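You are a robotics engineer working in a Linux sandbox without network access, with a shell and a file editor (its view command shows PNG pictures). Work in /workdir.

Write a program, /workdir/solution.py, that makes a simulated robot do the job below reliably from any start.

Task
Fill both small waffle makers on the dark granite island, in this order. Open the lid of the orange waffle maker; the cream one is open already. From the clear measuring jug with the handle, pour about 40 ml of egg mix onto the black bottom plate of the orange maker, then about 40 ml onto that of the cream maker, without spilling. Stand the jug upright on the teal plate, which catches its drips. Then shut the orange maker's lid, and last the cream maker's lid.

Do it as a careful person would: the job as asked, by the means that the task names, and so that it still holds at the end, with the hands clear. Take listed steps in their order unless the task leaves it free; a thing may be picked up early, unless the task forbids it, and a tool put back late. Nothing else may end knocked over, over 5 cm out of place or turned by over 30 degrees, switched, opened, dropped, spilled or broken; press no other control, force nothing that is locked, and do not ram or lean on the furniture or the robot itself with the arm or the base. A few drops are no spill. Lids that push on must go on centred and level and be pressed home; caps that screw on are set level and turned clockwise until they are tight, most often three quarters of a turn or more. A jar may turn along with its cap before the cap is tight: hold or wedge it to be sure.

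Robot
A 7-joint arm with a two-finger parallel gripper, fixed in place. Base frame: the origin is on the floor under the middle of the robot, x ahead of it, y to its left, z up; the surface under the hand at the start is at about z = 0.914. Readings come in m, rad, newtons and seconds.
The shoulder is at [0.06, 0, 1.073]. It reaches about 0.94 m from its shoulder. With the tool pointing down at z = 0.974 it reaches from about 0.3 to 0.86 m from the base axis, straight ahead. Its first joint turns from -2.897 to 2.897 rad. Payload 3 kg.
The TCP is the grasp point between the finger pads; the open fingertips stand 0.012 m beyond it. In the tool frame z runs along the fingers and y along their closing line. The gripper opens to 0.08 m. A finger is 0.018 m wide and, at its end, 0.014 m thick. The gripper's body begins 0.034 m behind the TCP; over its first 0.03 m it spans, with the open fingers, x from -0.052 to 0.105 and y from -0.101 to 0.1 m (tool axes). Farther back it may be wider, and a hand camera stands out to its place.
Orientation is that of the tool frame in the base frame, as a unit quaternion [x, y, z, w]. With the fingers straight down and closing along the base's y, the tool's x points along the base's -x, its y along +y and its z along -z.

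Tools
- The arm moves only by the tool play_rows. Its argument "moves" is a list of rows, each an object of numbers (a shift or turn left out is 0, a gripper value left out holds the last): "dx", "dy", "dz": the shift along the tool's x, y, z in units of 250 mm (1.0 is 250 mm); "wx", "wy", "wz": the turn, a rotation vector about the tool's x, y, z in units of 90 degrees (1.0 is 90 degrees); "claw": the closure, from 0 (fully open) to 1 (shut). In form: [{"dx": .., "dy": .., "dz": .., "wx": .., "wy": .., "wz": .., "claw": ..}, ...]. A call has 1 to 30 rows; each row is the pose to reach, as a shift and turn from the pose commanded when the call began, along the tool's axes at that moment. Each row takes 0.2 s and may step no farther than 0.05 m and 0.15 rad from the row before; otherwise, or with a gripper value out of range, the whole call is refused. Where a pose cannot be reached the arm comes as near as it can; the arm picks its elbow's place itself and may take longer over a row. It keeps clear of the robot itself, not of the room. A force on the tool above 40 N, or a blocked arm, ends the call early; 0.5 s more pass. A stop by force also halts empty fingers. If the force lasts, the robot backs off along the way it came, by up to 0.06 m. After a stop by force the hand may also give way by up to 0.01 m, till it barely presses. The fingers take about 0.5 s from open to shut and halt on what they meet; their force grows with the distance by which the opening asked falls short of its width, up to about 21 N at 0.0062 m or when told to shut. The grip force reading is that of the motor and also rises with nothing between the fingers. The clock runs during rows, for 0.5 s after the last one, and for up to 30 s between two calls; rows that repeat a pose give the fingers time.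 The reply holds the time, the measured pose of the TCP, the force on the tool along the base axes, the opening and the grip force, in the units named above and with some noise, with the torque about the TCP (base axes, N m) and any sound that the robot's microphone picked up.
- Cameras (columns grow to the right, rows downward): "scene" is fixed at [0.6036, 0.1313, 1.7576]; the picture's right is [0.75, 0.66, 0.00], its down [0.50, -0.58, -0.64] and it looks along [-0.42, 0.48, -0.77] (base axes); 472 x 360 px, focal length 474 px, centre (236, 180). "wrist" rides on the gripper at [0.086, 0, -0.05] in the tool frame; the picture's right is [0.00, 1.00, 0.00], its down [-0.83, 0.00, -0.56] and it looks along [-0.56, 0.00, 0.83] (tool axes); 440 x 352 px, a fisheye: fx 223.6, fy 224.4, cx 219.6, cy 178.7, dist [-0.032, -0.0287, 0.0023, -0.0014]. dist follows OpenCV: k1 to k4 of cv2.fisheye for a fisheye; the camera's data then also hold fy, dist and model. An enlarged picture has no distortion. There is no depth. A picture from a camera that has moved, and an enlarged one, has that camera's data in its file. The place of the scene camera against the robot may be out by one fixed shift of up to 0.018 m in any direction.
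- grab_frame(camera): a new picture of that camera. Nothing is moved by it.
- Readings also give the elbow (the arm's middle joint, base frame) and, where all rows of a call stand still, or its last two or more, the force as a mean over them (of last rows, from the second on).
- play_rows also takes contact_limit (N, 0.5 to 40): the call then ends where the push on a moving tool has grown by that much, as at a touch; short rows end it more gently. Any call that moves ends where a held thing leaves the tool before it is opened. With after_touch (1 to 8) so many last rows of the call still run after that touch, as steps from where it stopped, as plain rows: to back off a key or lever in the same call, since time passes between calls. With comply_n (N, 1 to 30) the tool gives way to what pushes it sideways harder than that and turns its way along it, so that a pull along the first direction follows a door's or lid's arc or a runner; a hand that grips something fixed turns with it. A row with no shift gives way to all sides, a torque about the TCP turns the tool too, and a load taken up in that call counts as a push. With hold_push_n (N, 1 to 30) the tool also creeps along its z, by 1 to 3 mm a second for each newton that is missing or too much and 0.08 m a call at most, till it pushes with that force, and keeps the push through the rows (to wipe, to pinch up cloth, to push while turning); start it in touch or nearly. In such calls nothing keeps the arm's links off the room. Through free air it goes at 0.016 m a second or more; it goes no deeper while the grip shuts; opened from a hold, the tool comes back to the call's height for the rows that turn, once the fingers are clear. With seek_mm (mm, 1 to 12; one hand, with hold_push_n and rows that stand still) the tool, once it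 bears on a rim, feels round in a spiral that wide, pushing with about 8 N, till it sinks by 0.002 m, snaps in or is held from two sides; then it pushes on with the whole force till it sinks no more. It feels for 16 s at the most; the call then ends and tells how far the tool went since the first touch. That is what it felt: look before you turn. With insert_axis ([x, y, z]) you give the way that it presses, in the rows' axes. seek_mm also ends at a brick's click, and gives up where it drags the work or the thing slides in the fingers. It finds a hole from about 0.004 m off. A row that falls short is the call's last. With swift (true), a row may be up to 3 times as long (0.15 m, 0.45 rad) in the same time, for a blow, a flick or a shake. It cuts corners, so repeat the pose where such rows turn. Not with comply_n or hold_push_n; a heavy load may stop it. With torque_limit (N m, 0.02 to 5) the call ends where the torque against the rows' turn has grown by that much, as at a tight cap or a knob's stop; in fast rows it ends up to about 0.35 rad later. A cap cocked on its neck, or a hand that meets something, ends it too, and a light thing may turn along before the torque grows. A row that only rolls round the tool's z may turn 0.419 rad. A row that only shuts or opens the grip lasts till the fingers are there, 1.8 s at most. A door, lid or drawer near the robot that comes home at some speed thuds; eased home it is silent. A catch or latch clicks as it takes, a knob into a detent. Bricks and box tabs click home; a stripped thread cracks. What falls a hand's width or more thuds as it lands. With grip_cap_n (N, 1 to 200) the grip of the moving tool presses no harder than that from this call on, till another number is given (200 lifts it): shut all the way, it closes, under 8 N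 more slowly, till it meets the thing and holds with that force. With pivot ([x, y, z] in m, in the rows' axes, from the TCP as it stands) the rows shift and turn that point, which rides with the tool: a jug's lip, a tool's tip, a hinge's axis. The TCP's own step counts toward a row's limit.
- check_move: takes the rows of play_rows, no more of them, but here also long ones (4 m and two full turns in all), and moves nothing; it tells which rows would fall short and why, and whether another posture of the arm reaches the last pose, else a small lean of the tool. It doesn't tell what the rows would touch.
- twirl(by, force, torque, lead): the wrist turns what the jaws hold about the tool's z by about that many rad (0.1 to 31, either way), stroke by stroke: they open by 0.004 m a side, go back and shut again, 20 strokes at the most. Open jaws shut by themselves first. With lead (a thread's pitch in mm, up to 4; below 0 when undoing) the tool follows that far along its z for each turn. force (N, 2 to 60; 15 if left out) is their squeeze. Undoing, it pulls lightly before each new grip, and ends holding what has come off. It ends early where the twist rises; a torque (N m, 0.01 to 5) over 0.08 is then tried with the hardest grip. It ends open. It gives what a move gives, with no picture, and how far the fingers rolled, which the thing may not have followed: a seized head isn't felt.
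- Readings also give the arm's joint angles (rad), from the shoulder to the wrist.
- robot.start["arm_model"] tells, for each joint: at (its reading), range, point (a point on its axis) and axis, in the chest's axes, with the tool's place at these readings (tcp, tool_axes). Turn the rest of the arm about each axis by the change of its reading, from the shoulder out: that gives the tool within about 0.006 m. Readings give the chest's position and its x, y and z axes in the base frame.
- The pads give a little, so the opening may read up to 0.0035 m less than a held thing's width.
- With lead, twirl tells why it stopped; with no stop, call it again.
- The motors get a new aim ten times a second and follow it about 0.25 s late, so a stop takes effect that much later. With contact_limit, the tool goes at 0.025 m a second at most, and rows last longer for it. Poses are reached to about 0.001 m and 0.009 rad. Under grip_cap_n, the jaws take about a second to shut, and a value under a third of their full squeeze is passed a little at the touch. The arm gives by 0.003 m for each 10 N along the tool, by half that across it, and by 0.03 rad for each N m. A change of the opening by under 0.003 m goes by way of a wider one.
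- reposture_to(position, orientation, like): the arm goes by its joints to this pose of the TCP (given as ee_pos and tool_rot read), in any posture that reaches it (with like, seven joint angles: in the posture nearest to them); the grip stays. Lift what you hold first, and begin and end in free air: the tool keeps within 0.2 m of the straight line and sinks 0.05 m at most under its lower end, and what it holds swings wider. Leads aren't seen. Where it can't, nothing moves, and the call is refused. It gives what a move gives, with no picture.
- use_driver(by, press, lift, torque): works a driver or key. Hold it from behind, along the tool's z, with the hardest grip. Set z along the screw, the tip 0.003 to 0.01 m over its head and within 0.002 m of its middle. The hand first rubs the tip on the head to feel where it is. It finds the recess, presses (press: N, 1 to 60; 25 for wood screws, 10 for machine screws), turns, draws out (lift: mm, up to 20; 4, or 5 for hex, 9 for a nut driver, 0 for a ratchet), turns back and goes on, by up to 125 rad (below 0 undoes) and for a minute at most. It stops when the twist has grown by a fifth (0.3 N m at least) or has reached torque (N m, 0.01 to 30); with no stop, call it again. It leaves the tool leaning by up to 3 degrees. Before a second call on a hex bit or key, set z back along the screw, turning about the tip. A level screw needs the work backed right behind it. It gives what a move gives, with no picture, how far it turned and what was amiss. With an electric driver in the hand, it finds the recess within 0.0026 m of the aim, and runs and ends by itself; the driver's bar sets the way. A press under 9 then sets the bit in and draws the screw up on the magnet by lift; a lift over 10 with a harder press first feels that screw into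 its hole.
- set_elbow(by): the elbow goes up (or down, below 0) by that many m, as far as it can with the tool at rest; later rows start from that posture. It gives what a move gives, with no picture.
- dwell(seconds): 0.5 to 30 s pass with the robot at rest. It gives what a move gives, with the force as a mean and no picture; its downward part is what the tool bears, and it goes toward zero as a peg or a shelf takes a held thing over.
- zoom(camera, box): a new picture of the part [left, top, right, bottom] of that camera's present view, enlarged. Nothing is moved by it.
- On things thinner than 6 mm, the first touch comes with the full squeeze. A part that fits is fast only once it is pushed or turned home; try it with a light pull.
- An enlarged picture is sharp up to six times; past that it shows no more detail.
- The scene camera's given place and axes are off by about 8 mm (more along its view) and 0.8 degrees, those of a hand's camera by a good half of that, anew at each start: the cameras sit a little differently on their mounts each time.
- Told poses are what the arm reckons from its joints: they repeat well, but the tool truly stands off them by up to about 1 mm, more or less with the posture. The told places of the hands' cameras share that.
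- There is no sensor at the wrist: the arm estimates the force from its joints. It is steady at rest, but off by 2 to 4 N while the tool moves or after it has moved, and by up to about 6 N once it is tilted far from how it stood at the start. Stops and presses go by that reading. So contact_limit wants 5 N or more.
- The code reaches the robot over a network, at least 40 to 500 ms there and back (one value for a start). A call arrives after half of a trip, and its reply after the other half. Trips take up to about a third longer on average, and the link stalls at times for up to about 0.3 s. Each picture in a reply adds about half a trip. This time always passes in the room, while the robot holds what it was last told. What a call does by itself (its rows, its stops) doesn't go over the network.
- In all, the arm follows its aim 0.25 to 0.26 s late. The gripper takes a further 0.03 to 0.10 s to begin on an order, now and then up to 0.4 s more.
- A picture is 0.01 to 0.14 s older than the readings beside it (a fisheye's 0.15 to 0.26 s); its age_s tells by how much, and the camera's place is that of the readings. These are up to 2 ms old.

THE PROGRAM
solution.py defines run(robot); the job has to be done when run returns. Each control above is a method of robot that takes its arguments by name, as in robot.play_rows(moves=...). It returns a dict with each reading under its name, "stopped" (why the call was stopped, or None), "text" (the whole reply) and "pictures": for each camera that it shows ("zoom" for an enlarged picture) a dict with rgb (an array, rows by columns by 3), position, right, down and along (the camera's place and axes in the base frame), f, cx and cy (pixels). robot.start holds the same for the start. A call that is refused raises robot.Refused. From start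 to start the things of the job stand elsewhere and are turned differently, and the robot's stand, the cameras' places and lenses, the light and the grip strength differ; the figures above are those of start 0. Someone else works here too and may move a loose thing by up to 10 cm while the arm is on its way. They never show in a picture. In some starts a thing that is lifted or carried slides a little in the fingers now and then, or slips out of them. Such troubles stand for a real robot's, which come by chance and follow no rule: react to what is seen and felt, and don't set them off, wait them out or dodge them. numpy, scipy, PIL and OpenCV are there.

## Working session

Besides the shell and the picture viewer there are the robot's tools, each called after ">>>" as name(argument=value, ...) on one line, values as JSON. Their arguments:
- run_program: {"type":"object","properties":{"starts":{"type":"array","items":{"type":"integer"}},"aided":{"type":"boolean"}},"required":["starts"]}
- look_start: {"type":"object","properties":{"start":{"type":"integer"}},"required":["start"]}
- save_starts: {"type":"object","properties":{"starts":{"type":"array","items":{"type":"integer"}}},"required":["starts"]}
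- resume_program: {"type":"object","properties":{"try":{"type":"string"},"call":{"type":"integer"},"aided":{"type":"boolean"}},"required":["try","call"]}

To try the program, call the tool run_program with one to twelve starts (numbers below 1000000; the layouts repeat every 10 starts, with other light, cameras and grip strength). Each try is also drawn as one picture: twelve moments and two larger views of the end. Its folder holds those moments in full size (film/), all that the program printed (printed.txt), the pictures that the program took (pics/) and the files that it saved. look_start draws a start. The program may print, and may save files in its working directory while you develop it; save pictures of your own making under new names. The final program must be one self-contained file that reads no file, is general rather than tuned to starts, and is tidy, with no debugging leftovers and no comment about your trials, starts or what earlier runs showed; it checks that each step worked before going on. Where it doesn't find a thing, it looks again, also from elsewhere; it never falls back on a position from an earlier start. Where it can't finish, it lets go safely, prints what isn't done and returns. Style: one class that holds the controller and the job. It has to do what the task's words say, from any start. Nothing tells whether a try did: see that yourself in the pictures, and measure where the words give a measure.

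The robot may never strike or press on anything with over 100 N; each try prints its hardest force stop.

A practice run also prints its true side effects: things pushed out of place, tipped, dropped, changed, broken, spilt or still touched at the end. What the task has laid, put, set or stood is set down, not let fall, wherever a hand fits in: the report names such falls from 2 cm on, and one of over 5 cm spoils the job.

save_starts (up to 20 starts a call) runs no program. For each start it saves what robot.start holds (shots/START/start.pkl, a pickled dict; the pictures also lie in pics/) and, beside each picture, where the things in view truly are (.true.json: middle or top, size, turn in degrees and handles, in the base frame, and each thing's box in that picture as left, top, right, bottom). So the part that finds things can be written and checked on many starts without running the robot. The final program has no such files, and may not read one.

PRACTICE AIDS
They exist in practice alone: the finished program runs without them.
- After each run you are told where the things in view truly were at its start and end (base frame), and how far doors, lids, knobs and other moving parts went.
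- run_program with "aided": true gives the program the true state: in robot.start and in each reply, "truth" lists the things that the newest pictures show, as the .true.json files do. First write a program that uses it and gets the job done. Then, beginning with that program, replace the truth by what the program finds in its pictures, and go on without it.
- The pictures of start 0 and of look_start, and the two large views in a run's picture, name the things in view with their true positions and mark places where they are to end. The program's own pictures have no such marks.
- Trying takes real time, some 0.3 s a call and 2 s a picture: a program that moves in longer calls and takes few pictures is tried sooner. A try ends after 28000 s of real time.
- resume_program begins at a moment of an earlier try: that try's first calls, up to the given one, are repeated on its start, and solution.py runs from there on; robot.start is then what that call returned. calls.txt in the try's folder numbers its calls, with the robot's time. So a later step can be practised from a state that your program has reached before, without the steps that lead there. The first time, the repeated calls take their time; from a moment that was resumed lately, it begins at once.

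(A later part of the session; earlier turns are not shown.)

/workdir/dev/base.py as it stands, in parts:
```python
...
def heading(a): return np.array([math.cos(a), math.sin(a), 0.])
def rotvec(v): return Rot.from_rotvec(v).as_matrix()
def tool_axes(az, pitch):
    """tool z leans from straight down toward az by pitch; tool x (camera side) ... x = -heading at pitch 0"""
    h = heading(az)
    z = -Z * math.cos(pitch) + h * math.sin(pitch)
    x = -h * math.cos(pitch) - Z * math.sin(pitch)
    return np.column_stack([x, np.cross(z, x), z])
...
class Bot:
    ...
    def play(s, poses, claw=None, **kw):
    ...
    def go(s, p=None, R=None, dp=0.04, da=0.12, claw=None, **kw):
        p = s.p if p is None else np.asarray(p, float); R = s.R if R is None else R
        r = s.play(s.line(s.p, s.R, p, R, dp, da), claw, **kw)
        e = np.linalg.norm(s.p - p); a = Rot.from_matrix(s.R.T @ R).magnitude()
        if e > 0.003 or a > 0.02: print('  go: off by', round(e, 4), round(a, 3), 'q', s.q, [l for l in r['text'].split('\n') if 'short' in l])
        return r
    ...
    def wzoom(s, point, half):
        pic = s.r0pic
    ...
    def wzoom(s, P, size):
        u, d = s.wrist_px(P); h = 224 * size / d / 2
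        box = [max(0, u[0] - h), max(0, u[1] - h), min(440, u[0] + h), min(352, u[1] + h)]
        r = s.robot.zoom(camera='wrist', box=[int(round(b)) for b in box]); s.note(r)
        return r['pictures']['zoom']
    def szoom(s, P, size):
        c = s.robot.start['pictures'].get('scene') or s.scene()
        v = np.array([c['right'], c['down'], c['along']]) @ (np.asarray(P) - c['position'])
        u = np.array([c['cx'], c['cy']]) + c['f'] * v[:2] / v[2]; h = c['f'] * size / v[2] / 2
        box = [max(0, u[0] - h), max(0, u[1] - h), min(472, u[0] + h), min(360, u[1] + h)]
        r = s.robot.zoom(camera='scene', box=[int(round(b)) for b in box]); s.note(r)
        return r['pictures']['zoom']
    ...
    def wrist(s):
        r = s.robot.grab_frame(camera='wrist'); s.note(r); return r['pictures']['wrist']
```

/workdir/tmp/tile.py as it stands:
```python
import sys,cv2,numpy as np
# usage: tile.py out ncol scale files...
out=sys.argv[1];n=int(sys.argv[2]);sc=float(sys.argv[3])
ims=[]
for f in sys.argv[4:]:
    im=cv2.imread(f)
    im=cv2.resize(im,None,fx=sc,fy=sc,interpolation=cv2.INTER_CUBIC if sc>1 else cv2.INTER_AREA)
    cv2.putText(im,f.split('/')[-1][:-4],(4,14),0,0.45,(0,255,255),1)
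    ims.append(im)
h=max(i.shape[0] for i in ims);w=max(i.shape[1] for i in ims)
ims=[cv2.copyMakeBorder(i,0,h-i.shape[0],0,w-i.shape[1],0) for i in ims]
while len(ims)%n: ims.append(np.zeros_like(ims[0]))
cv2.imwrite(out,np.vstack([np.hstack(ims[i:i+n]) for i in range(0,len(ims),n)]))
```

View /workdir/tmp/a.png

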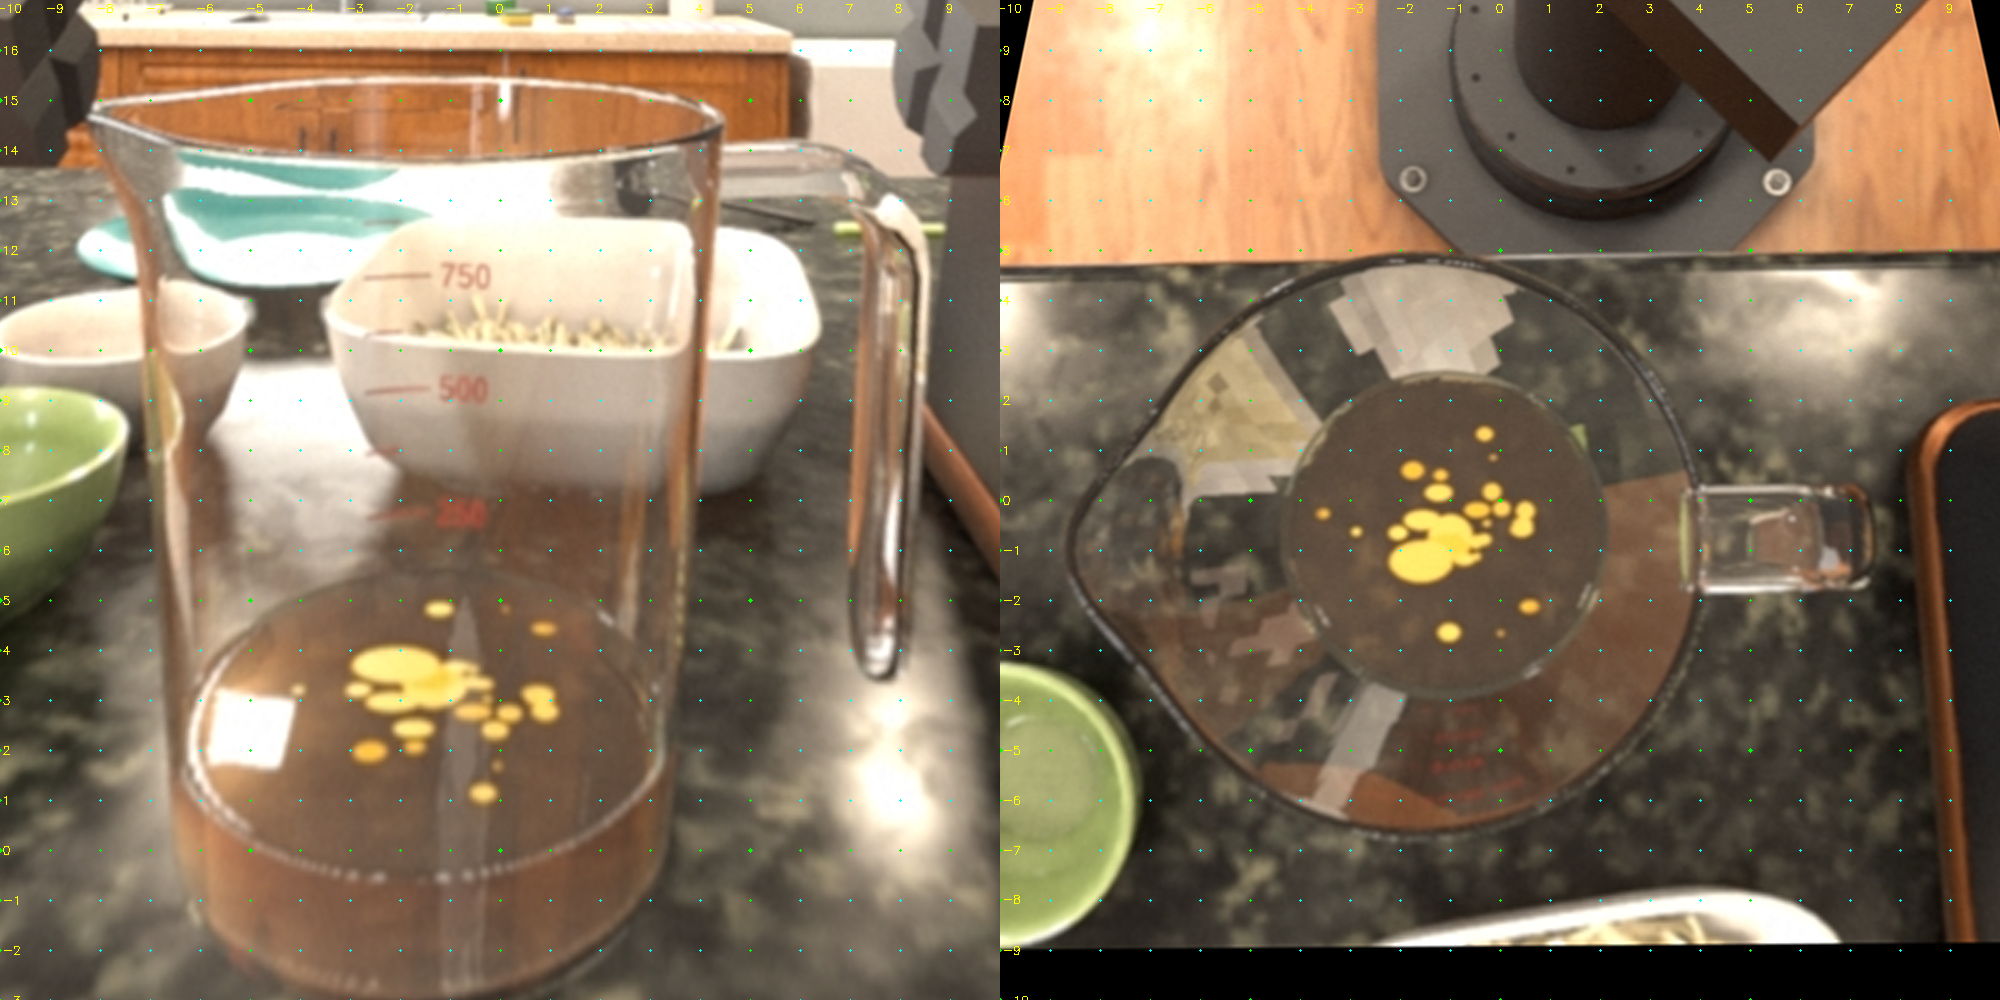

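```bash
cd /workdir; cat > dev/e2.py <<'E'
def jug_state(b):
    j = b.truth['measuring jug']
    return j['centre'], j['yaw'], j['tilt'], j['handles'], j['foot_top_z']
def run(robot):
    b = Bot(robot)
    j = b.truth['measuring jug']; c = np.array(j['centre']); yaw = math.radians(j['yaw'])
    h = heading(yaw); ax = c - 0.0145 * h; ax[2] = 0.914
    for (r, z, phi) in [(0.080, 0.133, 0), (0.088, 0.128, 30), (0.094, 0.115, 60)]:
        R = tool_axes(yaw + math.pi, math.radians(phi)) @ np.diag([-1, -1, 1])
        p = ax + r * h + z * Z
        if phi == 0:
            b.go(np.array([b.p[0], b.p[1], 1.25]))
            b.go(p + 0.12 * Z, R, claw=0.4)
        b.go(p - 0.04 * R[:, 2], R, claw=0.4)
        b.go(p, R, dp=0.01)
        b.wrist()
        b.go(claw=1.0); print('gap', b.r['finger_gap'], b.r['grip_force'], b.r['ft_force'], b.r['ft_torque'])
        b.go(p + 0.02 * Z, R, dp=0.004)
        b.szoom(c, 0.3); print(phi, jug_state(b), b.r['ft_force'], b.r['ft_torque'], b.p, Rot.from_matrix(b.R @ R.T).as_rotvec())
        robot.dwell(seconds=10)
        b.wrist(); print(phi, jug_state(b))
        b.go(p, R, dp=0.004)
        b.go(claw=0.4)
        b.go(p - 0.04 * R[:, 2], R)
        b.szoom(c, 0.3); print(phi, jug_state(b), b.q)
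        j = b.truth['measuring jug']; c = np.array(j['centre']); yaw = math.radians(j['yaw'])
        h = heading(yaw); ax = c - 0.0145 * h; ax[2] = 0.914
E
cat dev/base.py dev/e2.py > solution.py
```

```text
(no output)
```

>>> run_program(starts=[9], aided=true)

```text
start 9: the program ran to its end; ended at 70 s after 38 calls; force stops 0; side effects: none; picture: runs/004_start9/film.png
truly, at the start (base frame, m): orange waffle maker lid middle [0.474, 0.413, 0.981], turned to -0.0 degrees (shut 0.0, open 102.0); measuring jug middle [0.097, 0.361, 0.986], turned 0.0 degrees; orange waffle maker middle [0.481, 0.422, 0.942], turned -126.0 degrees; cream waffle maker middle [0.37, 0.495, 0.943], turned -120.0 degrees; side plate middle [0.22, 0.695, 0.924], turned -180.0 degrees; cream waffle maker lid middle [0.417, 0.576, 1.035], turned to 102.0 degrees (shut 0.0, open 102.0); green pinch bowl middle [0.25, 0.425, 0.935], turned -180.0 degrees
truly, at the end (base frame, m): orange waffle maker lid middle [0.474, 0.413, 0.981], turned to -0.0 degrees (shut 0.0, open 102.0); measuring jug middle [0.101, 0.364, 0.986], turned -1.0 degrees; orange waffle maker middle [0.481, 0.422, 0.942], turned -126.0 degrees; cream waffle maker middle [0.37, 0.495, 0.943], turned -120.0 degrees; side plate middle [0.22, 0.695, 0.924], turned -180.0 degrees; cream waffle maker lid middle [0.417, 0.576, 1.035], turned to 102.0 degrees (shut 0.0, open 102.0); green pinch bowl middle [0.25, 0.425, 0.935], turned -180.0 degrees; white pinch bowl middle [0.247, 0.528, 0.935], turned 180.0 degrees; square white bowl middle [0.08, 0.535, 0.945], turned -172.0 degrees; pulse key middle [-0.079, 0.332, 1.016], slid to -0.0 (shut 0.0, open 0.002); blend key middle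 [-0.115, 0.33, 1.016], slid to -0.0 (shut 0.0, open 0.002); blender base middle [-0.125, 0.421, 1.02], turned -176.0 degrees; power key middle [-0.151, 0.327, 1.016], slid to -0.0 (shut 0.0, open 0.002); fork middle [0.09, 0.708, 0.925], turned -92.0 degrees; blender cup middle [-0.122, 0.442, 1.195], turned -176.0 degrees; orange waffle maker cord middle [0.533, 0.628, 0.919]
truly, parts that move: orange waffle maker lid turns from 0 (shut) to 102 (open) degrees: -0 at the start, -0 to -0 on the way, -0 at the end; cream waffle maker lid turns from 0 (shut) to 102 (open) degrees: 102 at the start, 102 to 102 on the way, 102 at the end; pulse key slides from 0 (shut) to 2 (open) mm: -0 at the start, -0 to -0 on the way, -0 at the end; blend key slides from 0 (shut) to 2 (open) mm: -0 at the start, -0 to -0 on the way, -0 at the end; power key slides from 0 (shut) to 2 (open) mm: -0 at the start, -0 to -0 on the way, -0 at the end
gap 0.0218 24.2 [1.1, -1.0, 0.3] [0.18, 0.21, -0.09]
0 ([0.107, 0.361, 0.996], 0.0, 9, [[0.185, 0.361, 1.016]], [0.91, 1.082]) [-0.7, 0.1, -4.6] [0.03, -0.12, -0.06] [0.1627 0.361  1.0667] [-0.002  0.     0.   ]
0 ([0.107, 0.361, 0.996], 0.0, 9, [[0.185, 0.361, 1.016]], [0.91, 1.082])
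0 ([0.098, 0.362, 0.986], 0.0, 0, [[0.178, 0.362, 0.994]], [0.914, 1.059]) [ 0.974 -0.576  0.293  2.571  0.169  1.131  1.148]
gap 0.0221 24.1 [0.9, -1.0, 0.6] [0.11, 0.11, -0.08]
30 ([0.107, 0.363, 0.995], 0.0, 9, [[0.185, 0.362, 1.015]], [0.91, 1.08]) [0.3, -0.3, -2.6] [0.1, -0.2, -0.1] [0.1712 0.3619 1.0615] [-0.0005 -0.0036 -0.0019]
30 ([0.107, 0.363, 0.995], 0.0, 9, [[0.185, 0.362, 1.015]], [0.91, 1.081])
30 ([0.1, 0.363, 0.986], 0.0, 0, [[0.18, 0.362, 0.994]], [0.914, 1.059]) [ 0.956 -0.347  0.056  2.424  0.456  1.375  0.843]
gap 0.0218 23.9 [0.5, -0.4, -0.3] [0.15, 0.12, -0.22]
60 ([0.108, 0.364, 0.995], 0.0, 8, [[0.186, 0.364, 1.014]], [0.91, 1.079]) [0.2, -1.1, -2.5] [0.03, -0.12, -0.16] [0.1796 0.3636 1.0493] [-0.0069  0.0028  0.004 ]
60 ([0.108, 0.364, 0.995], 0.0, 8, [[0.186, 0.364, 1.014]], [0.91, 1.079])
60 ([0.101, 0.364, 0.986], -1.0, 0, [[0.181, 0.363, 0.994]], [0.914, 1.059]) [ 0.883 -0.009 -0.072  2.255  0.686  1.721  0.607]
```

```bash
cd /workdir; ls runs/004_start9/pics/*.png; python3 tmp/tile.py tmp/a.png 4 1.05 $(ls runs/004_start9/pics/*.png | tail -n 12)
```

```text
runs/004_start9/pics/000_scene.png
runs/004_start9/pics/000_wrist.png
runs/004_start9/pics/006_wrist.png
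runs/004_start9/pics/009_zoom.png
runs/004_start9/pics/012_wrist.png
runs/004_start9/pics/016_zoom.png
runs/004_start9/pics/020_wrist.png
runs/004_start9/pics/023_zoom.png
runs/004_start9/pics/027_wrist.png
runs/004_start9/pics/031_zoom.png
runs/004_start9/pics/035_wrist.png
runs/004_start9/pics/038_zoom.png
runs/004_start9/pics/041_wrist.png
runs/004_start9/pics/045_zoom.png
```

View /workdir/tmp/a.png

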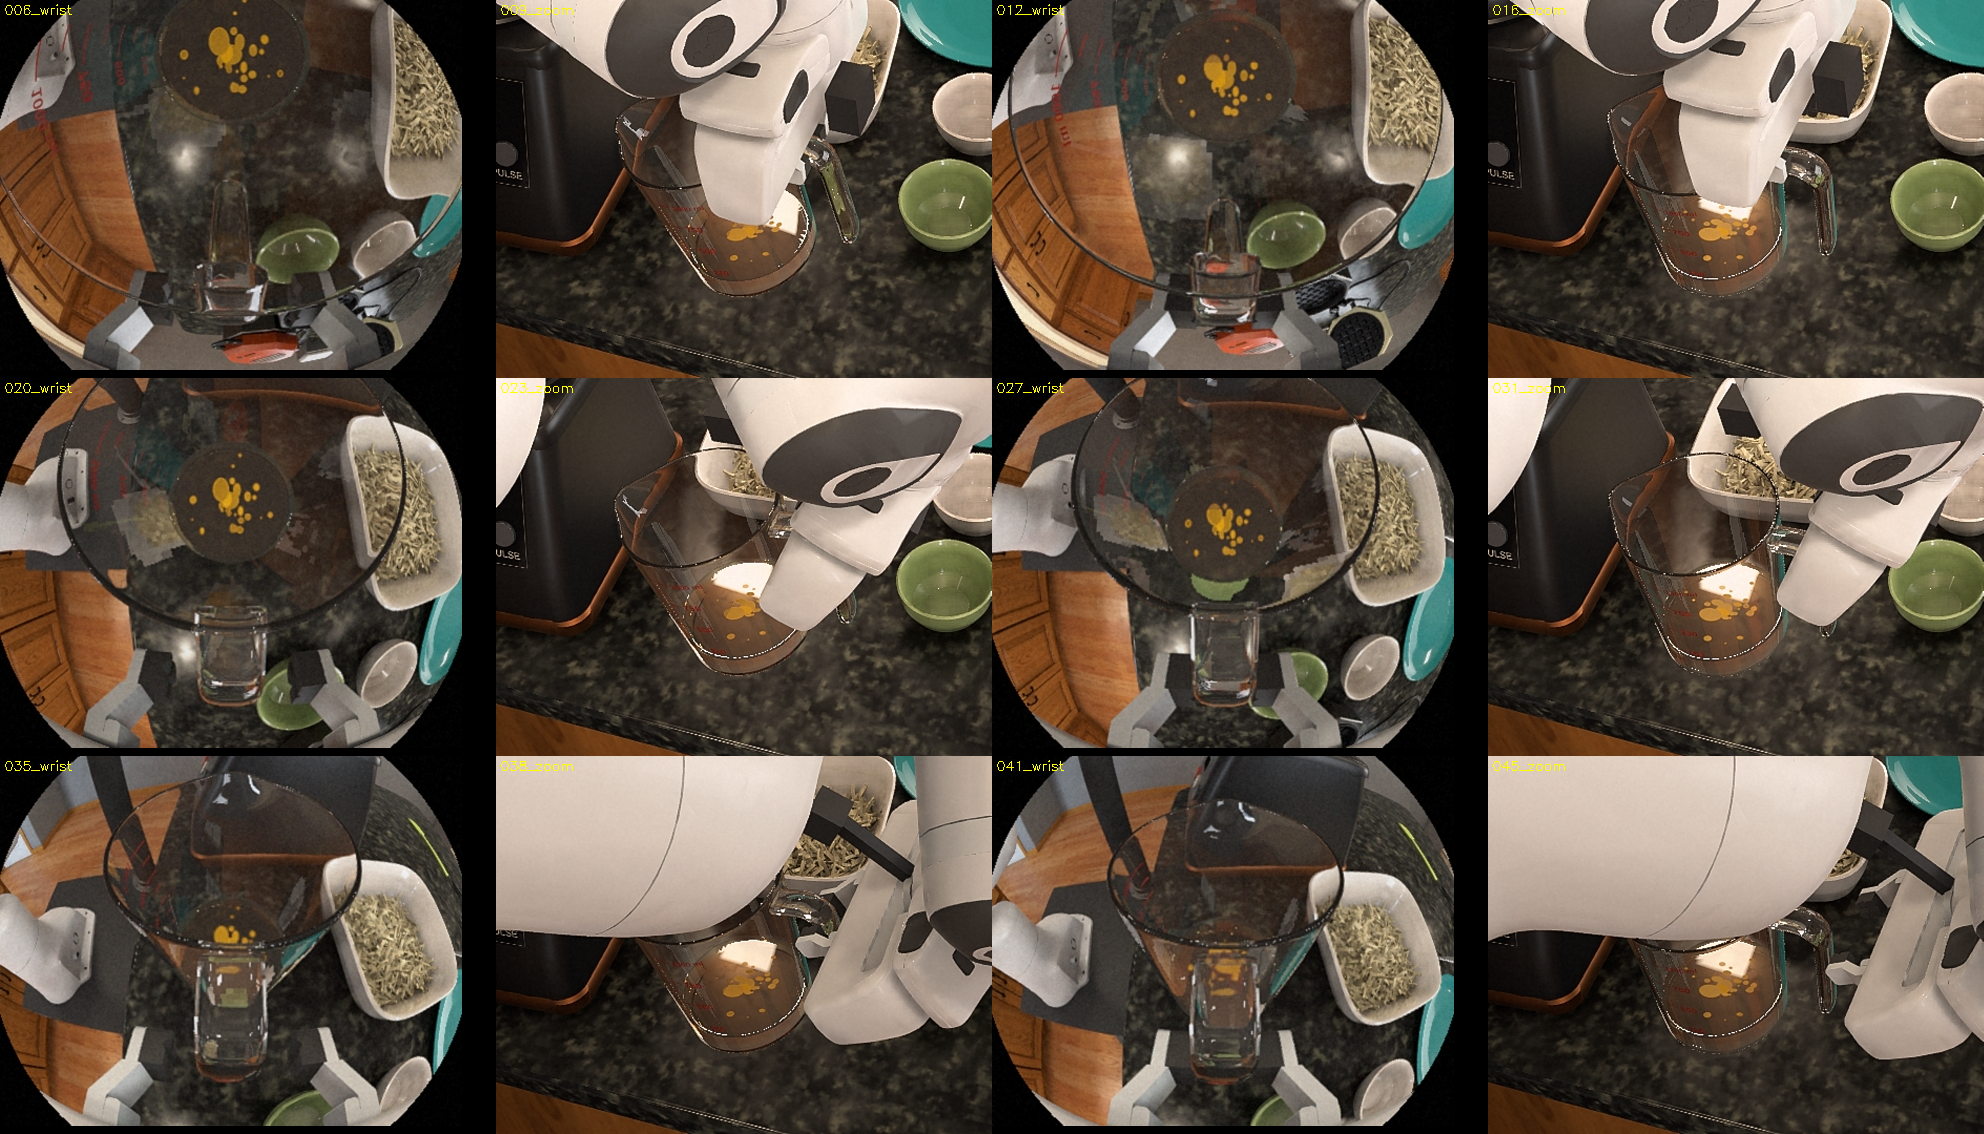

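```bash
cd /workdir; cat > tmp/vol.py <<'E'
import numpy as np, math
r0,r1,zb,H=0.0465,0.056,0.003,0.145
g=np.arange(-0.07,0.07,0.001)+0.0005; zs=np.arange(zb,H,0.001)+0.0005
X,Y,Zz=np.meshgrid(g,g,zs,indexing='ij')
R=r0+(r1-r0)*(Zz-zb)/(H-zb)
m=np.hypot(X,Y)<R
X,Y,Zz=X[m],Y[m],Zz[m]
print('total',m.sum()/1000)
for L in (0.02,0.022,0.024,0.026): print(L,(Zz<L).sum()/1000)
for th in range(60,90,2):
    t=math.radians(th); hgt=X*math.sin(t)+Zz*math.cos(t)
    lip=-r1*math.sin(t)+H*math.cos(t)
    k=hgt<lip
    print(th,k.sum()/1000,X[k].mean().round(4),Zz[k].mean().round(4))
E
python3 tmp/vol.py
cat > dev/e3.py <<'E'
def jug_state(b):
    j = b.truth['measuring jug']
    return j['centre'], j['yaw'], j['tilt'], j['handles'], j['foot_top_z']
def run(robot):
    b = Bot(robot)
    j = b.truth['measuring jug']; c = np.array(j['centre']); yaw = math.radians(j['yaw'])
    h = heading(yaw); ax = c - 0.0145 * h; ax[2] = 0.914
    r, z = 0.091, 0.120
    def ori(phi): return tool_axes(yaw + math.pi, math.radians(phi)) @ np.diag([-1, -1, 1])
    R = ori(0)
    p = ax + r * h + z * Z
    b.go(np.array([b.p[0], b.p[1], 1.25]))
    b.go(p + 0.12 * Z, R, claw=0.4)
    b.go(p + 0.03 * Z, R, claw=0.4)
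    b.go(p, R, dp=0.01)
    b.go(claw=1.0); print('gap', b.r['finger_gap'], b.r['grip_force'], b.r['ft_force'], b.r['ft_torque'])
    for dz in (0.02, 0.04, 0.06, 0.08, 0.1):
        b.go(p + dz * Z + 0.2 * dz * h, R, dp=0.003)
        b.wrist(); print(dz, jug_state(b), b.r['ft_force'], b.r['ft_torque'], b.r['finger_gap'])
    robot.dwell(seconds=20)
    b.szoom(c + 0.05 * Z, 0.35); print('dwell', jug_state(b))
    p = p + 0.1 * Z + 0.05 * h
    for phi in (15, 30, 15, 0, 30):
        b.go(p, ori(phi), da=0.03)
        b.wrist(); print(phi, jug_state(b), b.r['ft_force'], b.r['ft_torque'], b.r['finger_gap'])
    robot.dwell(seconds=20)
    b.szoom(c + 0.05 * Z, 0.35); print('dwell', jug_state(b))
E
cat dev/base.py dev/e3.py > solution.py
```

```text
total 1174.992
0.02 118.324
0.022 132.652
0.024 147.044
0.026 161.5
60 379.174 -0.0209 0.0466
62 337.18 -0.0231 0.0463
64 296.684 -0.0253 0.046
66 257.646 -0.0276 0.0457
68 220.514 -0.0298 0.0455
70 185.152 -0.032 0.0453
72 152.392 -0.0342 0.0452
74 121.658 -0.0363 0.0449
76 93.63 -0.0384 0.0448
78 67.336 -0.0406 0.0447
80 44.302 -0.0427 0.0444
82 24.802 -0.0449 0.0444
84 9.444 -0.0469 0.0442
86 0.212 -0.0489 0.0415
88 0.0 nan nan/workdir/tmp/vol.py:14: RuntimeWarning: Mean of empty slice.
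  print(th,k.sum()/1000,X[k].mean().round(4),Zz[k].mean().round(4))
numpy/_core/_methods.py:144: RuntimeWarning: invalid value encountered in scalar divide
  ret = ret.dtype.type(ret / rcount)
```

>>> run_program(starts=[9], aided=true)

```text
start 9: the program ran to its end; ended at 77 s after 29 calls; force stops 0; side effects: jug is still touched; picture: runs/005_start9/film.png
truly, at the start (base frame, m): orange waffle maker lid middle [0.474, 0.413, 0.981], turned to -0.0 degrees (shut 0.0, open 102.0); measuring jug middle [0.097, 0.361, 0.986], turned 0.0 degrees; orange waffle maker middle [0.481, 0.422, 0.942], turned -126.0 degrees; cream waffle maker middle [0.37, 0.495, 0.943], turned -120.0 degrees; side plate middle [0.22, 0.695, 0.924], turned -180.0 degrees; cream waffle maker lid middle [0.417, 0.576, 1.035], turned to 102.0 degrees (shut 0.0, open 102.0); green pinch bowl middle [0.25, 0.425, 0.935], turned -180.0 degrees
truly, at the end (base frame, m): orange waffle maker lid middle [0.474, 0.413, 0.981], turned to -0.0 degrees (shut 0.0, open 102.0); measuring jug middle [0.165, 0.361, 1.064], turned 0.0 degrees; orange waffle maker middle [0.481, 0.422, 0.942], turned -126.0 degrees; cream waffle maker middle [0.37, 0.495, 0.943], turned -120.0 degrees; side plate middle [0.22, 0.695, 0.924], turned -180.0 degrees; cream waffle maker lid middle [0.417, 0.576, 1.035], turned to 102.0 degrees (shut 0.0, open 102.0); green pinch bowl middle [0.25, 0.425, 0.935], turned -180.0 degrees; white pinch bowl middle [0.247, 0.528, 0.935], turned 180.0 degrees; square white bowl middle [0.08, 0.535, 0.945], turned -172.0 degrees; pulse key middle [-0.079, 0.332, 1.016], slid to -0.0 (shut 0.0, open 0.002); blend key middle [-0.115, 0.33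, 1.016], slid to -0.0 (shut 0.0, open 0.002); blender cup middle [-0.122, 0.442, 1.195], turned -176.0 degrees; blender base middle [-0.125, 0.421, 1.02], turned -176.0 degrees; power key middle [-0.151, 0.327, 1.016], slid to -0.0 (shut 0.0, open 0.002); fork middle [0.09, 0.708, 0.925], turned -92.0 degrees
truly, parts that move: orange waffle maker lid turns from 0 (shut) to 102 (open) degrees: -0 at the start, -0 to -0 on the way, -0 at the end; cream waffle maker lid turns from 0 (shut) to 102 (open) degrees: 102 at the start, 102 to 102 on the way, 102 at the end; pulse key slides from 0 (shut) to 2 (open) mm: -0 at the start, -0 to -0 on the way, -0 at the end; blend key slides from 0 (shut) to 2 (open) mm: -0 at the start, -0 to -0 on the way, -0 at the end; power key slides from 0 (shut) to 2 (open) mm: -0 at the start, -0 to -0 on the way, -0 at the end
gap 0.0218 23.6 [0.4, -0.8, 0.4] [0.17, 0.04, -0.06]
0.02 ([0.11, 0.362, 0.995], 0.0, 9, [[0.188, 0.362, 1.015]], [0.91, 1.08]) [-0.4, 1.6, -3.8] [-0.09, -0.19, -0.15] 0.0218
0.04 ([0.118, 0.361, 1.01], 0.0, 14, [[0.195, 0.36, 1.036]], [0.919, 1.101]) [-0.9, -0.8, -3.7] [0.16, -0.27, -0.06] 0.0221
0.06 ([0.122, 0.362, 1.028], 0.0, 14, [[0.199, 0.362, 1.055]], [0.937, 1.12]) [-0.2, -0.1, -4.0] [-0.03, -0.22, -0.18] 0.0218
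0.08 ([0.126, 0.361, 1.048], 0.0, 14, [[0.203, 0.361, 1.075]], [0.957, 1.14]) [-0.5, 0.6, -4.6] [-0.08, -0.23, -0.13] 0.0218
0.1 ([0.131, 0.362, 1.068], 0.0, 15, [[0.207, 0.362, 1.095]], [0.976, 1.16]) [-1.5, 0.6, -3.8] [-0.05, -0.3, -0.16] 0.0218
dwell ([0.131, 0.362, 1.068], 0.0, 15, [[0.207, 0.362, 1.095]], [0.975, 1.16])
15 ([0.149, 0.361, 1.081], 0.0, 3, [[0.229, 0.361, 1.093]], [1.004, 1.159]) [1.1, -0.5, -4.1] [0.03, -0.09, -0.17] 0.0218
30 ([0.16, 0.361, 1.068], 0.0, 14, [[0.237, 0.361, 1.094]], [0.977, 1.159]) [0.3, -0.5, -2.4] [0.07, -0.16, -0.11] 0.0218
15 ([0.18, 0.362, 1.054], 0.0, 29, [[0.247, 0.361, 1.099]], [0.948, 1.159]) [-1.2, -2.3, -3.1] [0.17, -0.3, -0.18] 0.0218
0 ([0.206, 0.361, 1.045], -1.0, 46, [[0.257, 0.361, 1.107]], [0.932, 1.158]) [-0.8, -0.5, -3.1] [0.06, -0.08, -0.21] 0.0218
30 ([0.164, 0.361, 1.065], 0.0, 16, [[0.239, 0.361, 1.094]], [0.971, 1.159]) [-0.6, 0.0, -2.7] [0.09, -0.23, -0.16] 0.0218
dwell ([0.165, 0.361, 1.064], 0.0, 17, [[0.24, 0.361, 1.094]], [0.97, 1.159])
```

```bash
cd /workdir; cat > dev/e4.py <<'E'
def jug_state(b):
    j = b.truth['measuring jug']
    return j['centre'], j['yaw'], j['tilt'], j['handles'], j['foot_top_z']
def ori(az, phi): return tool_axes(az, math.radians(phi)) @ np.diag([-1, -1, 1])
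def run(robot):
    b = Bot(robot)
    lid = b.truth['orange waffle maker lid']; mk = b.truth['orange waffle maker']
    fa = math.radians(mk['yaw']); f = heading(fa); piv = np.array(lid['pivot'])
    def hp(a):
        a = math.radians(a); n = f * math.cos(a) + Z * math.sin(a); u = -f * math.sin(a) + Z * math.cos(a)
        return piv + 0.154 * n + 0.014 * u
    R = ori(fa + math.pi, 25)
    b.go(np.array([b.p[0], b.p[1], 1.25]))
    b.go(hp(0) - 0.12 * R[:, 2], R)
    b.wzoom(hp(0), 0.12)
    b.go(hp(0), R, dp=0.015)
    b.wrist()
    b.go(claw=1.0, grip_cap_n=10); print('gap', b.r['finger_gap'], b.r['grip_force'], b.r['ft_force'])
    for a0 in (0, 34, 68):
        b.play([(hp(a), ori(fa + math.pi, 25 - a * 0.3)) for a in np.linspace(a0, a0 + 34, 11)[1:]])
        b.wrist(); print(b.truth['orange waffle maker lid']['now'], b.truth['orange waffle maker']['centre'], b.r['finger_gap'], b.r['ft_force'])
    b.go(claw=0.0, grip_cap_n=200)
    b.go(b.p + 0.08 * Z)
    b.wrist(); print(b.truth['orange waffle maker lid']['now'])
    j = b.truth['measuring jug']; c = np.array(j['centre']); yaw = math.radians(j['yaw'])
    h = heading(yaw); ax = c - 0.0145 * h; ax[2] = 0.914
    r, z = 0.091, 0.118
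    R = ori(yaw + math.pi, 0)
    p = ax + r * h + z * Z
    b.go(p + 0.12 * Z, R, claw=0.4)
    b.go(p + 0.03 * Z, R, claw=0.4)
    b.go(p, R, dp=0.01)
    b.go(claw=1.0); print('gap', b.r['finger_gap'], b.r['grip_force'], b.r['ft_force'], b.r['ft_torque'])
    b.go(p + 0.06 * Z, R, dp=0.004)
    b.go(p + 0.14 * Z, R, dp=0.01)
    mk = b.truth['cream waffle maker']; fa = math.radians(mk['yaw']); f = heading(fa)
    pc = np.array(mk['centre']) + 0.0115 * f; pc[2] = 0.965
    p = pc + 0.2 * f; p[2] = 1.18
    b.go(p, ori(math.radians(120), 0), dp=0.02, da=0.06)
    b.go(p, ori(fa + math.pi, 0), dp=0.02, da=0.06)
    b.wrist(); print(jug_state(b), b.q)
    b.go(p, ori(fa + math.pi, 40), dp=0.02, da=0.03)
    b.wrist(); print(jug_state(b), b.q)
    b.go(p, ori(fa + math.pi, 10), dp=0.02, da=0.03)
    b.wrist(); print(jug_state(b), b.q)
E
cat dev/base.py dev/e4.py > solution.py
```

```text
(no output)
```

>>> run_program(starts=[9], aided=true)

```text
start 9: the program crashed; ended at 14 s after 9 calls; force stops 0; side effects: orange maker lid is still touched; picture: runs/006_start9/film.png
truly, at the start (base frame, m): orange waffle maker lid middle [0.474, 0.413, 0.981], turned to -0.0 degrees (shut 0.0, open 102.0); measuring jug middle [0.097, 0.361, 0.986], turned 0.0 degrees; orange waffle maker middle [0.481, 0.422, 0.942], turned -126.0 degrees; cream waffle maker middle [0.37, 0.495, 0.943], turned -120.0 degrees; side plate middle [0.22, 0.695, 0.924], turned -180.0 degrees; cream waffle maker lid middle [0.417, 0.576, 1.035], turned to 102.0 degrees (shut 0.0, open 102.0); green pinch bowl middle [0.25, 0.425, 0.935], turned -180.0 degrees
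truly, at the end (base frame, m): orange waffle maker lid middle [0.48, 0.421, 1.002], turned to 15.9 degrees (shut 0.0, open 102.0); measuring jug middle [0.097, 0.361, 0.986], turned 0.0 degrees; orange waffle maker middle [0.481, 0.423, 0.943], turned -127.0 degrees; cream waffle maker middle [0.37, 0.495, 0.943], turned -120.0 degrees; side plate middle [0.22, 0.695, 0.924], turned -180.0 degrees; cream waffle maker lid middle [0.417, 0.576, 1.035], turned to 102.0 degrees (shut 0.0, open 102.0); green pinch bowl middle [0.25, 0.425, 0.935], turned -180.0 degrees; white pinch bowl middle [0.247, 0.528, 0.935], turned 180.0 degrees; orange waffle maker cord middle [0.533, 0.627, 0.919]; orange waffle maker plug middle [0.63, 0.649, 0.924], turned -160.0 degrees; cream waffle maker cord middle [0.442, 0.711, 0.919]; square white bowl middle [0.08, 0.535, 0.945], turned -172.0 degrees
truly, parts that move: orange waffle maker lid turns from 0 (shut) to 102 (open) degrees: -0 at the start, -0 to 15.9 on the way, 15.9 at the end; cream waffle maker lid turns from 0 (shut) to 102 (open) degrees: 102 at the start, 102 to 102 on the way, 102 at the end
  go: off by 0.0095 0.126 q [-0.349 -0.833  0.942  2.531  1.049  1.005  2.072] ["out of reach, approached as far as the arm can: row 19 (row 19: the arm would meet the robot's body; short by 0.01 m and 0.122 rad)"]
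gap 0.0496 9.9 [-0.3, -1.2, 1.4]
15.9 [0.481, 0.423, 0.943] 0.0496 [-1.3, -1.0, -1.6]
Traceback (most recent call last):
  File "solution.py", line 110, in run
    b.play([(hp(a), ori(fa + math.pi, 25 - a * 0.3)) for a in np.linspace(a0, a0 + 34, 11)[1:]])
    ~~~~~~^^^^^^^^^^^^^^^^^^^^^^^^^^^^^^^^^^^^^^^^^^^^^^^^^^^^^^^^^^^^^^^^^^^^^^^^^^^^^^^^^^^^^^
  File "solution.py", line 48, in play
    r = s.take(s.robot.play_rows(moves=rows, **kw))
               ~~~~~~~~~~~~~~~~~^^^^^^^^^^^^^^^^^^
Refused: row 1 steps farther than a row can; nothing moved
```

```bash
cd /workdir; cat runs/006_start9/calls.txt; python3 tmp/tile.py tmp/a.png 4 1.05 $(ls runs/006_start9/pics/*.png | tail -n 3) runs/006_start9/film/11*
```

```text
1 1.2 s play_rows
2 5.7 s play_rows
3 6.0 s zoom
4 8.6 s play_rows
5 8.8 s grab_frame
6 11.4 s play_rows
7 13.3 s play_rows
8 13.5 s grab_frame
```

View /workdir/tmp/a.png

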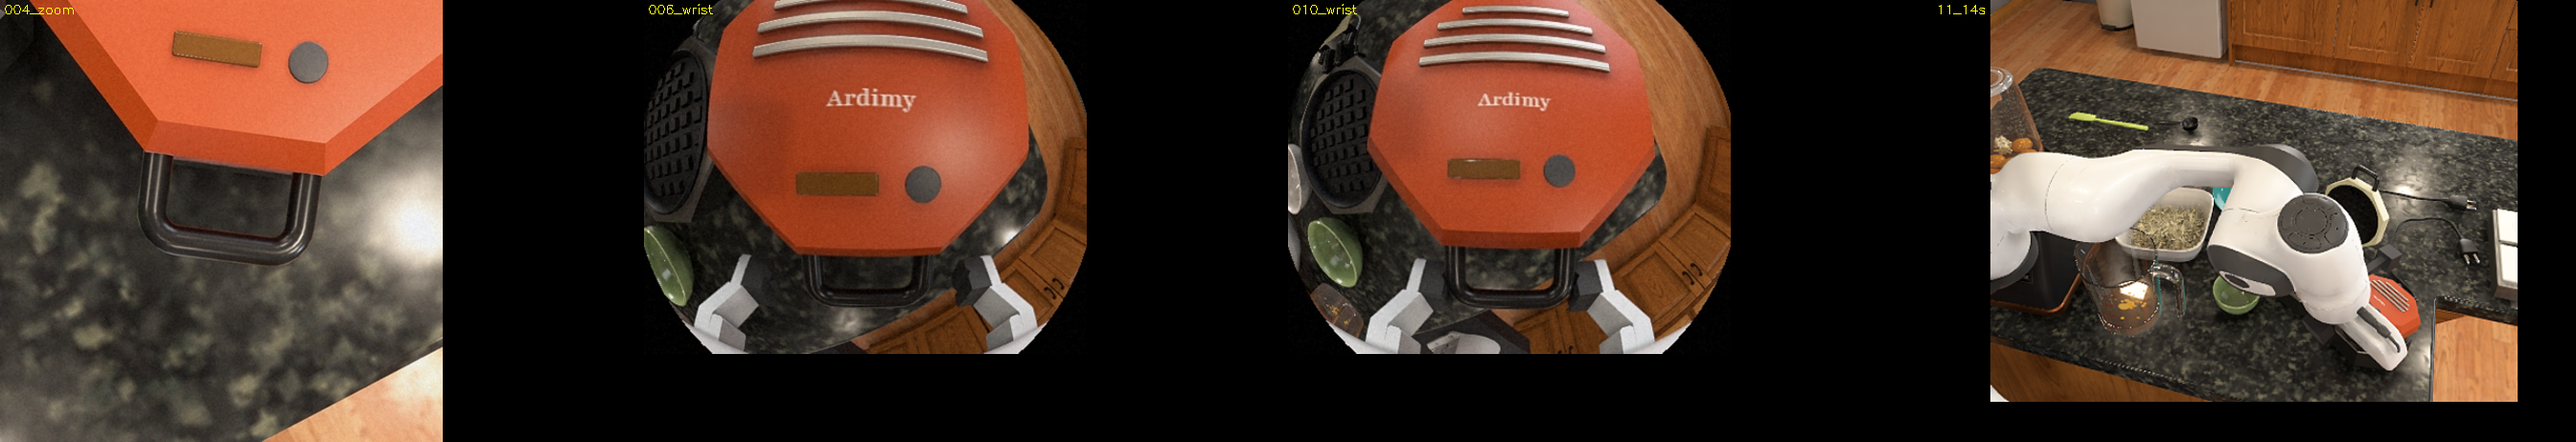

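```bash
cd /workdir; cat >> dev/base.py <<'E'
    def arm_az(s, p): return math.atan2(p[1], p[0] - 0.06)
    def travel(s, p, R, dp=0.04, da=0.12, claw=None, **kw):
        """cylindrical path; the hand turns the way that joint 7 allows"""
        def split(p, R):
            az = math.atan2(R[1, 1], R[0, 1]) + math.pi / 2
            a = s.arm_az(p)
            tw = (az - a + 5.5) % (2 * math.pi) - 5.5
            return np.array([a, math.hypot(p[0] - 0.06, p[1]), p[2], tw]), rotvec(-az * Z) @ R
        p = np.asarray(p, float)
        u0, B0 = split(s.p, s.R); u1, B1 = split(p, R)
        u0[3] += 2 * math.pi * round((-math.pi - s.q[6] - u0[3]) / (2 * math.pi))
        w = Rot.from_matrix(B1 @ B0.T).as_rotvec(); d = u1 - u0
        n = max(1, math.ceil(math.sqrt((d[0] * max(u0[1], u1[1]))**2 + d[1]**2 + d[2]**2) / dp), math.ceil(math.hypot(d[0] + d[3], np.linalg.norm(w)) / da))
        poses = []
        for k in range(1, n + 1):
            u = u0 + d * k / n
            poses.append((np.array([0.06, 0, u[2]]) + u[1] * heading(u[0]), rotvec((u[0] + u[3]) * Z) @ rotvec(w * k / n) @ B0))
        chunk = max(1, min(30, int(2.8 / da)))
        for k in range(0, n, chunk):
            r = s.play(poses[k:k + chunk], claw, **kw)
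        e = np.linalg.norm(s.p - p); a = Rot.from_matrix(s.R.T @ R).magnitude()
        if e > 0.003 or a > 0.02: print('  travel: off by', round(e, 4), round(a, 3), 'q', s.q, [l for l in r['text'].split('\n') if 'short' in l])
        return r
def ori(az, phi): return tool_axes(az, math.radians(phi)) @ np.diag([-1, -1, 1])
def jug_state(b):
    j = b.truth['measuring jug']
    return j['centre'], j['yaw'], j['tilt'], j['handles'], j['foot_top_z']
E
cat > dev/e4.py <<'E'
def run(robot):
    b = Bot(robot)
    lid = b.truth['orange waffle maker lid']; mk = b.truth['orange waffle maker']
    fa = math.radians(mk['yaw']); f = heading(fa); piv = np.array(lid['pivot'])
    def hp(a):
        a = math.radians(a); n = f * math.cos(a) + Z * math.sin(a); u = -f * math.sin(a) + Z * math.cos(a)
        return piv + 0.152 * n + 0.014 * u
    R = ori(fa, -12)
    b.go(np.array([b.p[0], b.p[1], 1.3]))
    b.travel(hp(0) - 0.12 * R[:, 2], R)
    b.wzoom(hp(0), 0.12)
    b.go(hp(0), R, dp=0.015)
    b.wrist()
    b.go(claw=1.0, grip_cap_n=10); print('gap', b.r['finger_gap'], b.r['grip_force'], b.r['ft_force'])
    for a0 in (0, 34, 68):
        r = b.play([(hp(a), R) for a in np.linspace(a0, a0 + 34, 11)[1:]])
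        print([l for l in r['text'].split('\n') if 'short' in l or 'sound' in l or 'heard' in l])
        b.wrist(); print(b.truth['orange waffle maker lid']['now'], b.truth['orange waffle maker']['centre'], b.r['finger_gap'], b.r['ft_force'], b.q)
    b.go(claw=0.0, grip_cap_n=200)
    b.go(b.p + 0.12 * Z)
    b.wrist(); print(b.truth['orange waffle maker lid']['now'])
    j = b.truth['measuring jug']; c = np.array(j['centre']); yaw = math.radians(j['yaw'])
    h = heading(yaw); ax = c - 0.0145 * h; ax[2] = 0.914
    r, z = 0.091, 0.118
    R = ori(yaw + math.pi, 0)
    p = ax + r * h + z * Z
    b.travel(p + 0.16 * Z, R, claw=0.4)
    b.go(p + 0.03 * Z, R, claw=0.4)
    b.go(p, R, dp=0.01)
    b.go(claw=1.0); print('gap', b.r['finger_gap'], b.r['grip_force'], b.r['ft_force'], b.r['ft_torque'])
    b.go(p + 0.06 * Z, R, dp=0.004)
    b.go(p + 0.16 * Z, R, dp=0.01)
    mk = b.truth['cream waffle maker']; fa = math.radians(mk['yaw']); f = heading(fa)
    pc = np.array(mk['centre']) + 0.0115 * f; pc[2] = 0.965
    az = fa + math.pi - 0.4
    p = pc - 0.18 * heading(az); p[2] = 1.2
    b.travel(p, ori(az, 0), dp=0.02, da=0.08)
    b.wrist(); print(jug_state(b), b.q)
    b.go(p, ori(az, 45), dp=0.02, da=0.03)
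    b.wrist(); print(jug_state(b), b.q)
    b.go(p, ori(az, 10), dp=0.02, da=0.03)
    b.wrist(); print(jug_state(b), b.q)
E
cat dev/base.py dev/e4.py > solution.py
```

```text
(no output)
```

>>> run_program(starts=[9], aided=true)

```text
start 9: the program ran to its end; ended at 58 s after 28 calls; force stops 0; side effects: jug tipped; jug is still touched; picture: runs/007_start9/film.png
truly, at the start (base frame, m): orange waffle maker lid middle [0.474, 0.413, 0.981], turned to -0.0 degrees (shut 0.0, open 102.0); measuring jug middle [0.097, 0.361, 0.986], turned 0.0 degrees; orange waffle maker middle [0.481, 0.422, 0.942], turned -126.0 degrees; cream waffle maker middle [0.37, 0.495, 0.943], turned -120.0 degrees; side plate middle [0.22, 0.695, 0.924], turned -180.0 degrees; cream waffle maker lid middle [0.417, 0.576, 1.035], turned to 102.0 degrees (shut 0.0, open 102.0); green pinch bowl middle [0.25, 0.425, 0.935], turned -180.0 degrees
truly, at the end (base frame, m): orange waffle maker lid middle [0.544, 0.495, 1.035], turned to 102.0 degrees (shut 0.0, open 102.0); measuring jug middle [0.238, 0.388, 1.111], turned -143.0 degrees; orange waffle maker middle [0.482, 0.425, 0.943], turned -132.0 degrees; cream waffle maker middle [0.37, 0.495, 0.943], turned -120.0 degrees; side plate middle [0.22, 0.695, 0.924], turned -180.0 degrees; cream waffle maker lid middle [0.417, 0.576, 1.035], turned to 102.0 degrees (shut 0.0, open 102.0); green pinch bowl middle [0.25, 0.425, 0.935], turned -180.0 degrees; white pinch bowl middle [0.247, 0.528, 0.935], turned 180.0 degrees; square white bowl middle [0.08, 0.535, 0.945], turned -172.0 degrees; blender cup middle [-0.122, 0.442, 1.195], turned -176.0 degrees; pulse key middle [-0.079, 0.332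, 1.016], slid to -0.0 (shut 0.0, open 0.002); blender lid middle [-0.122, 0.442, 1.107], turned -176.0 degrees; blend key middle [-0.115, 0.33, 1.016], slid to -0.0 (shut 0.0, open 0.002); blender base middle [-0.125, 0.421, 1.02], turned -176.0 degrees; fork middle [0.09, 0.708, 0.925], turned -92.0 degrees
truly, parts that move: orange waffle maker lid turns from 0 (shut) to 102 (open) degrees: -0 at the start, -0 to 102 on the way, 102 at the end; cream waffle maker lid turns from 0 (shut) to 102 (open) degrees: 102 at the start, 102 to 102 on the way, 102 at the end; pulse key slides from 0 (shut) to 2 (open) mm: -0 at the start, -0 to -0 on the way, -0 at the end; blend key slides from 0 (shut) to 2 (open) mm: -0 at the start, -0 to -0 on the way, -0 at the end
gap 0.0496 9.4 [0.7, -0.2, -0.2]
[]
35.9 [0.481, 0.422, 0.943] 0.0496 [-0.2, 0.1, -0.9] [ 0.853 -0.101 -0.087  2.271  0.035  0.766 -0.201]
STOP stopped in row 10: the held thing left the tool; the commanded pose is now the measured one
[]
73.5 [0.482, 0.422, 0.942] 0.0336 [-1.4, 0.5, 0.2] [ 0.852  0.061 -0.072  1.939  0.052  0.934 -0.188]
[]
102.0 [0.483, 0.424, 0.944] 0.0 [0.5, 0.5, -0.4] [ 0.848  0.347 -0.052  1.552  0.052  1.04  -0.164]
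102.0
gap 0.0218 23.9 [0.6, -0.6, 0.7] [0.0, 0.05, -0.17]
([0.268, 0.411, 1.132], -143.0, 18, [[0.209, 0.367, 1.164]], [1.036, 1.228]) [ 1.84  -0.564 -0.524  2.208 -0.271  1.445 -2.368]
([0.278, 0.42, 1.142], -143.0, 6, [[0.215, 0.373, 1.158]], [1.06, 1.224]) [ 1.587 -0.834 -0.237  2.662 -0.937  0.86  -1.936]
([0.238, 0.388, 1.111], -143.0, 45, [[0.196, 0.357, 1.173]], [0.998, 1.224]) [ 1.778 -0.639 -0.435  2.313 -0.393  1.309 -2.306]
```

```bash
cd /workdir; tail -3 runs/007_start9/calls.txt; cat > dev/e5.py <<'E'
def run(robot):
    b = Bot(robot); b.claw = 1.0
    b.wrist()
    j = b.truth['measuring jug']; c = np.array(j['centre']); hd = np.array(j['handles'][0])
    az = math.radians(j['yaw'] + 180); h = heading(az)
    th = math.radians(j['tilt'])
    def axes(th): return -h * math.cos(th) + Z * math.sin(th), h * math.sin(th) + Z * math.cos(th)
    er, ez = axes(th)
    lip = c + er * (-0.068 - 0.0145) + ez * (0.145 - 0.0725)
    lip_t = b.R.T @ (lip - b.p); R0 = b.R.copy(); ax = np.cross(Z, h)
    print('lip in tool', lip_t)
    pc = np.array([0.370, 0.495, 0.965]) + 0.0115 * heading(math.radians(-120))
    def pose(t, height):
        R = rotvec(ax * (math.radians(t) - th)) @ R0
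        return pc - 0.012 * h + height * Z - R @ lip_t, R
    b.go(*pose(50, 0.12), dp=0.02, da=0.04)
    b.go(*pose(64, 0.05), dp=0.01, da=0.03)
    b.wrist(); print(jug_state(b))
    for t in (68, 70, 72, 73, 74, 75, 76):
        b.go(*pose(t, 0.035), dp=0.01, da=0.01)
        robot.dwell(seconds=2)
        b.wrist(); b.szoom(pc + 0.02 * Z - 0.04 * h, 0.25); print(t, b.r['time'], jug_state(b), b.r['text'].split('\n')[-1], b.q)
    b.go(*pose(60, 0.07), dp=0.01, da=0.03)
    b.wrist(); b.szoom(pc, 0.15)
    print(b.truth)
E
cat dev/base.py dev/e5.py > solution.py
```

```text
26 52.8 s grab_frame
27 57.8 s play_rows
28 58.1 s grab_frame
```

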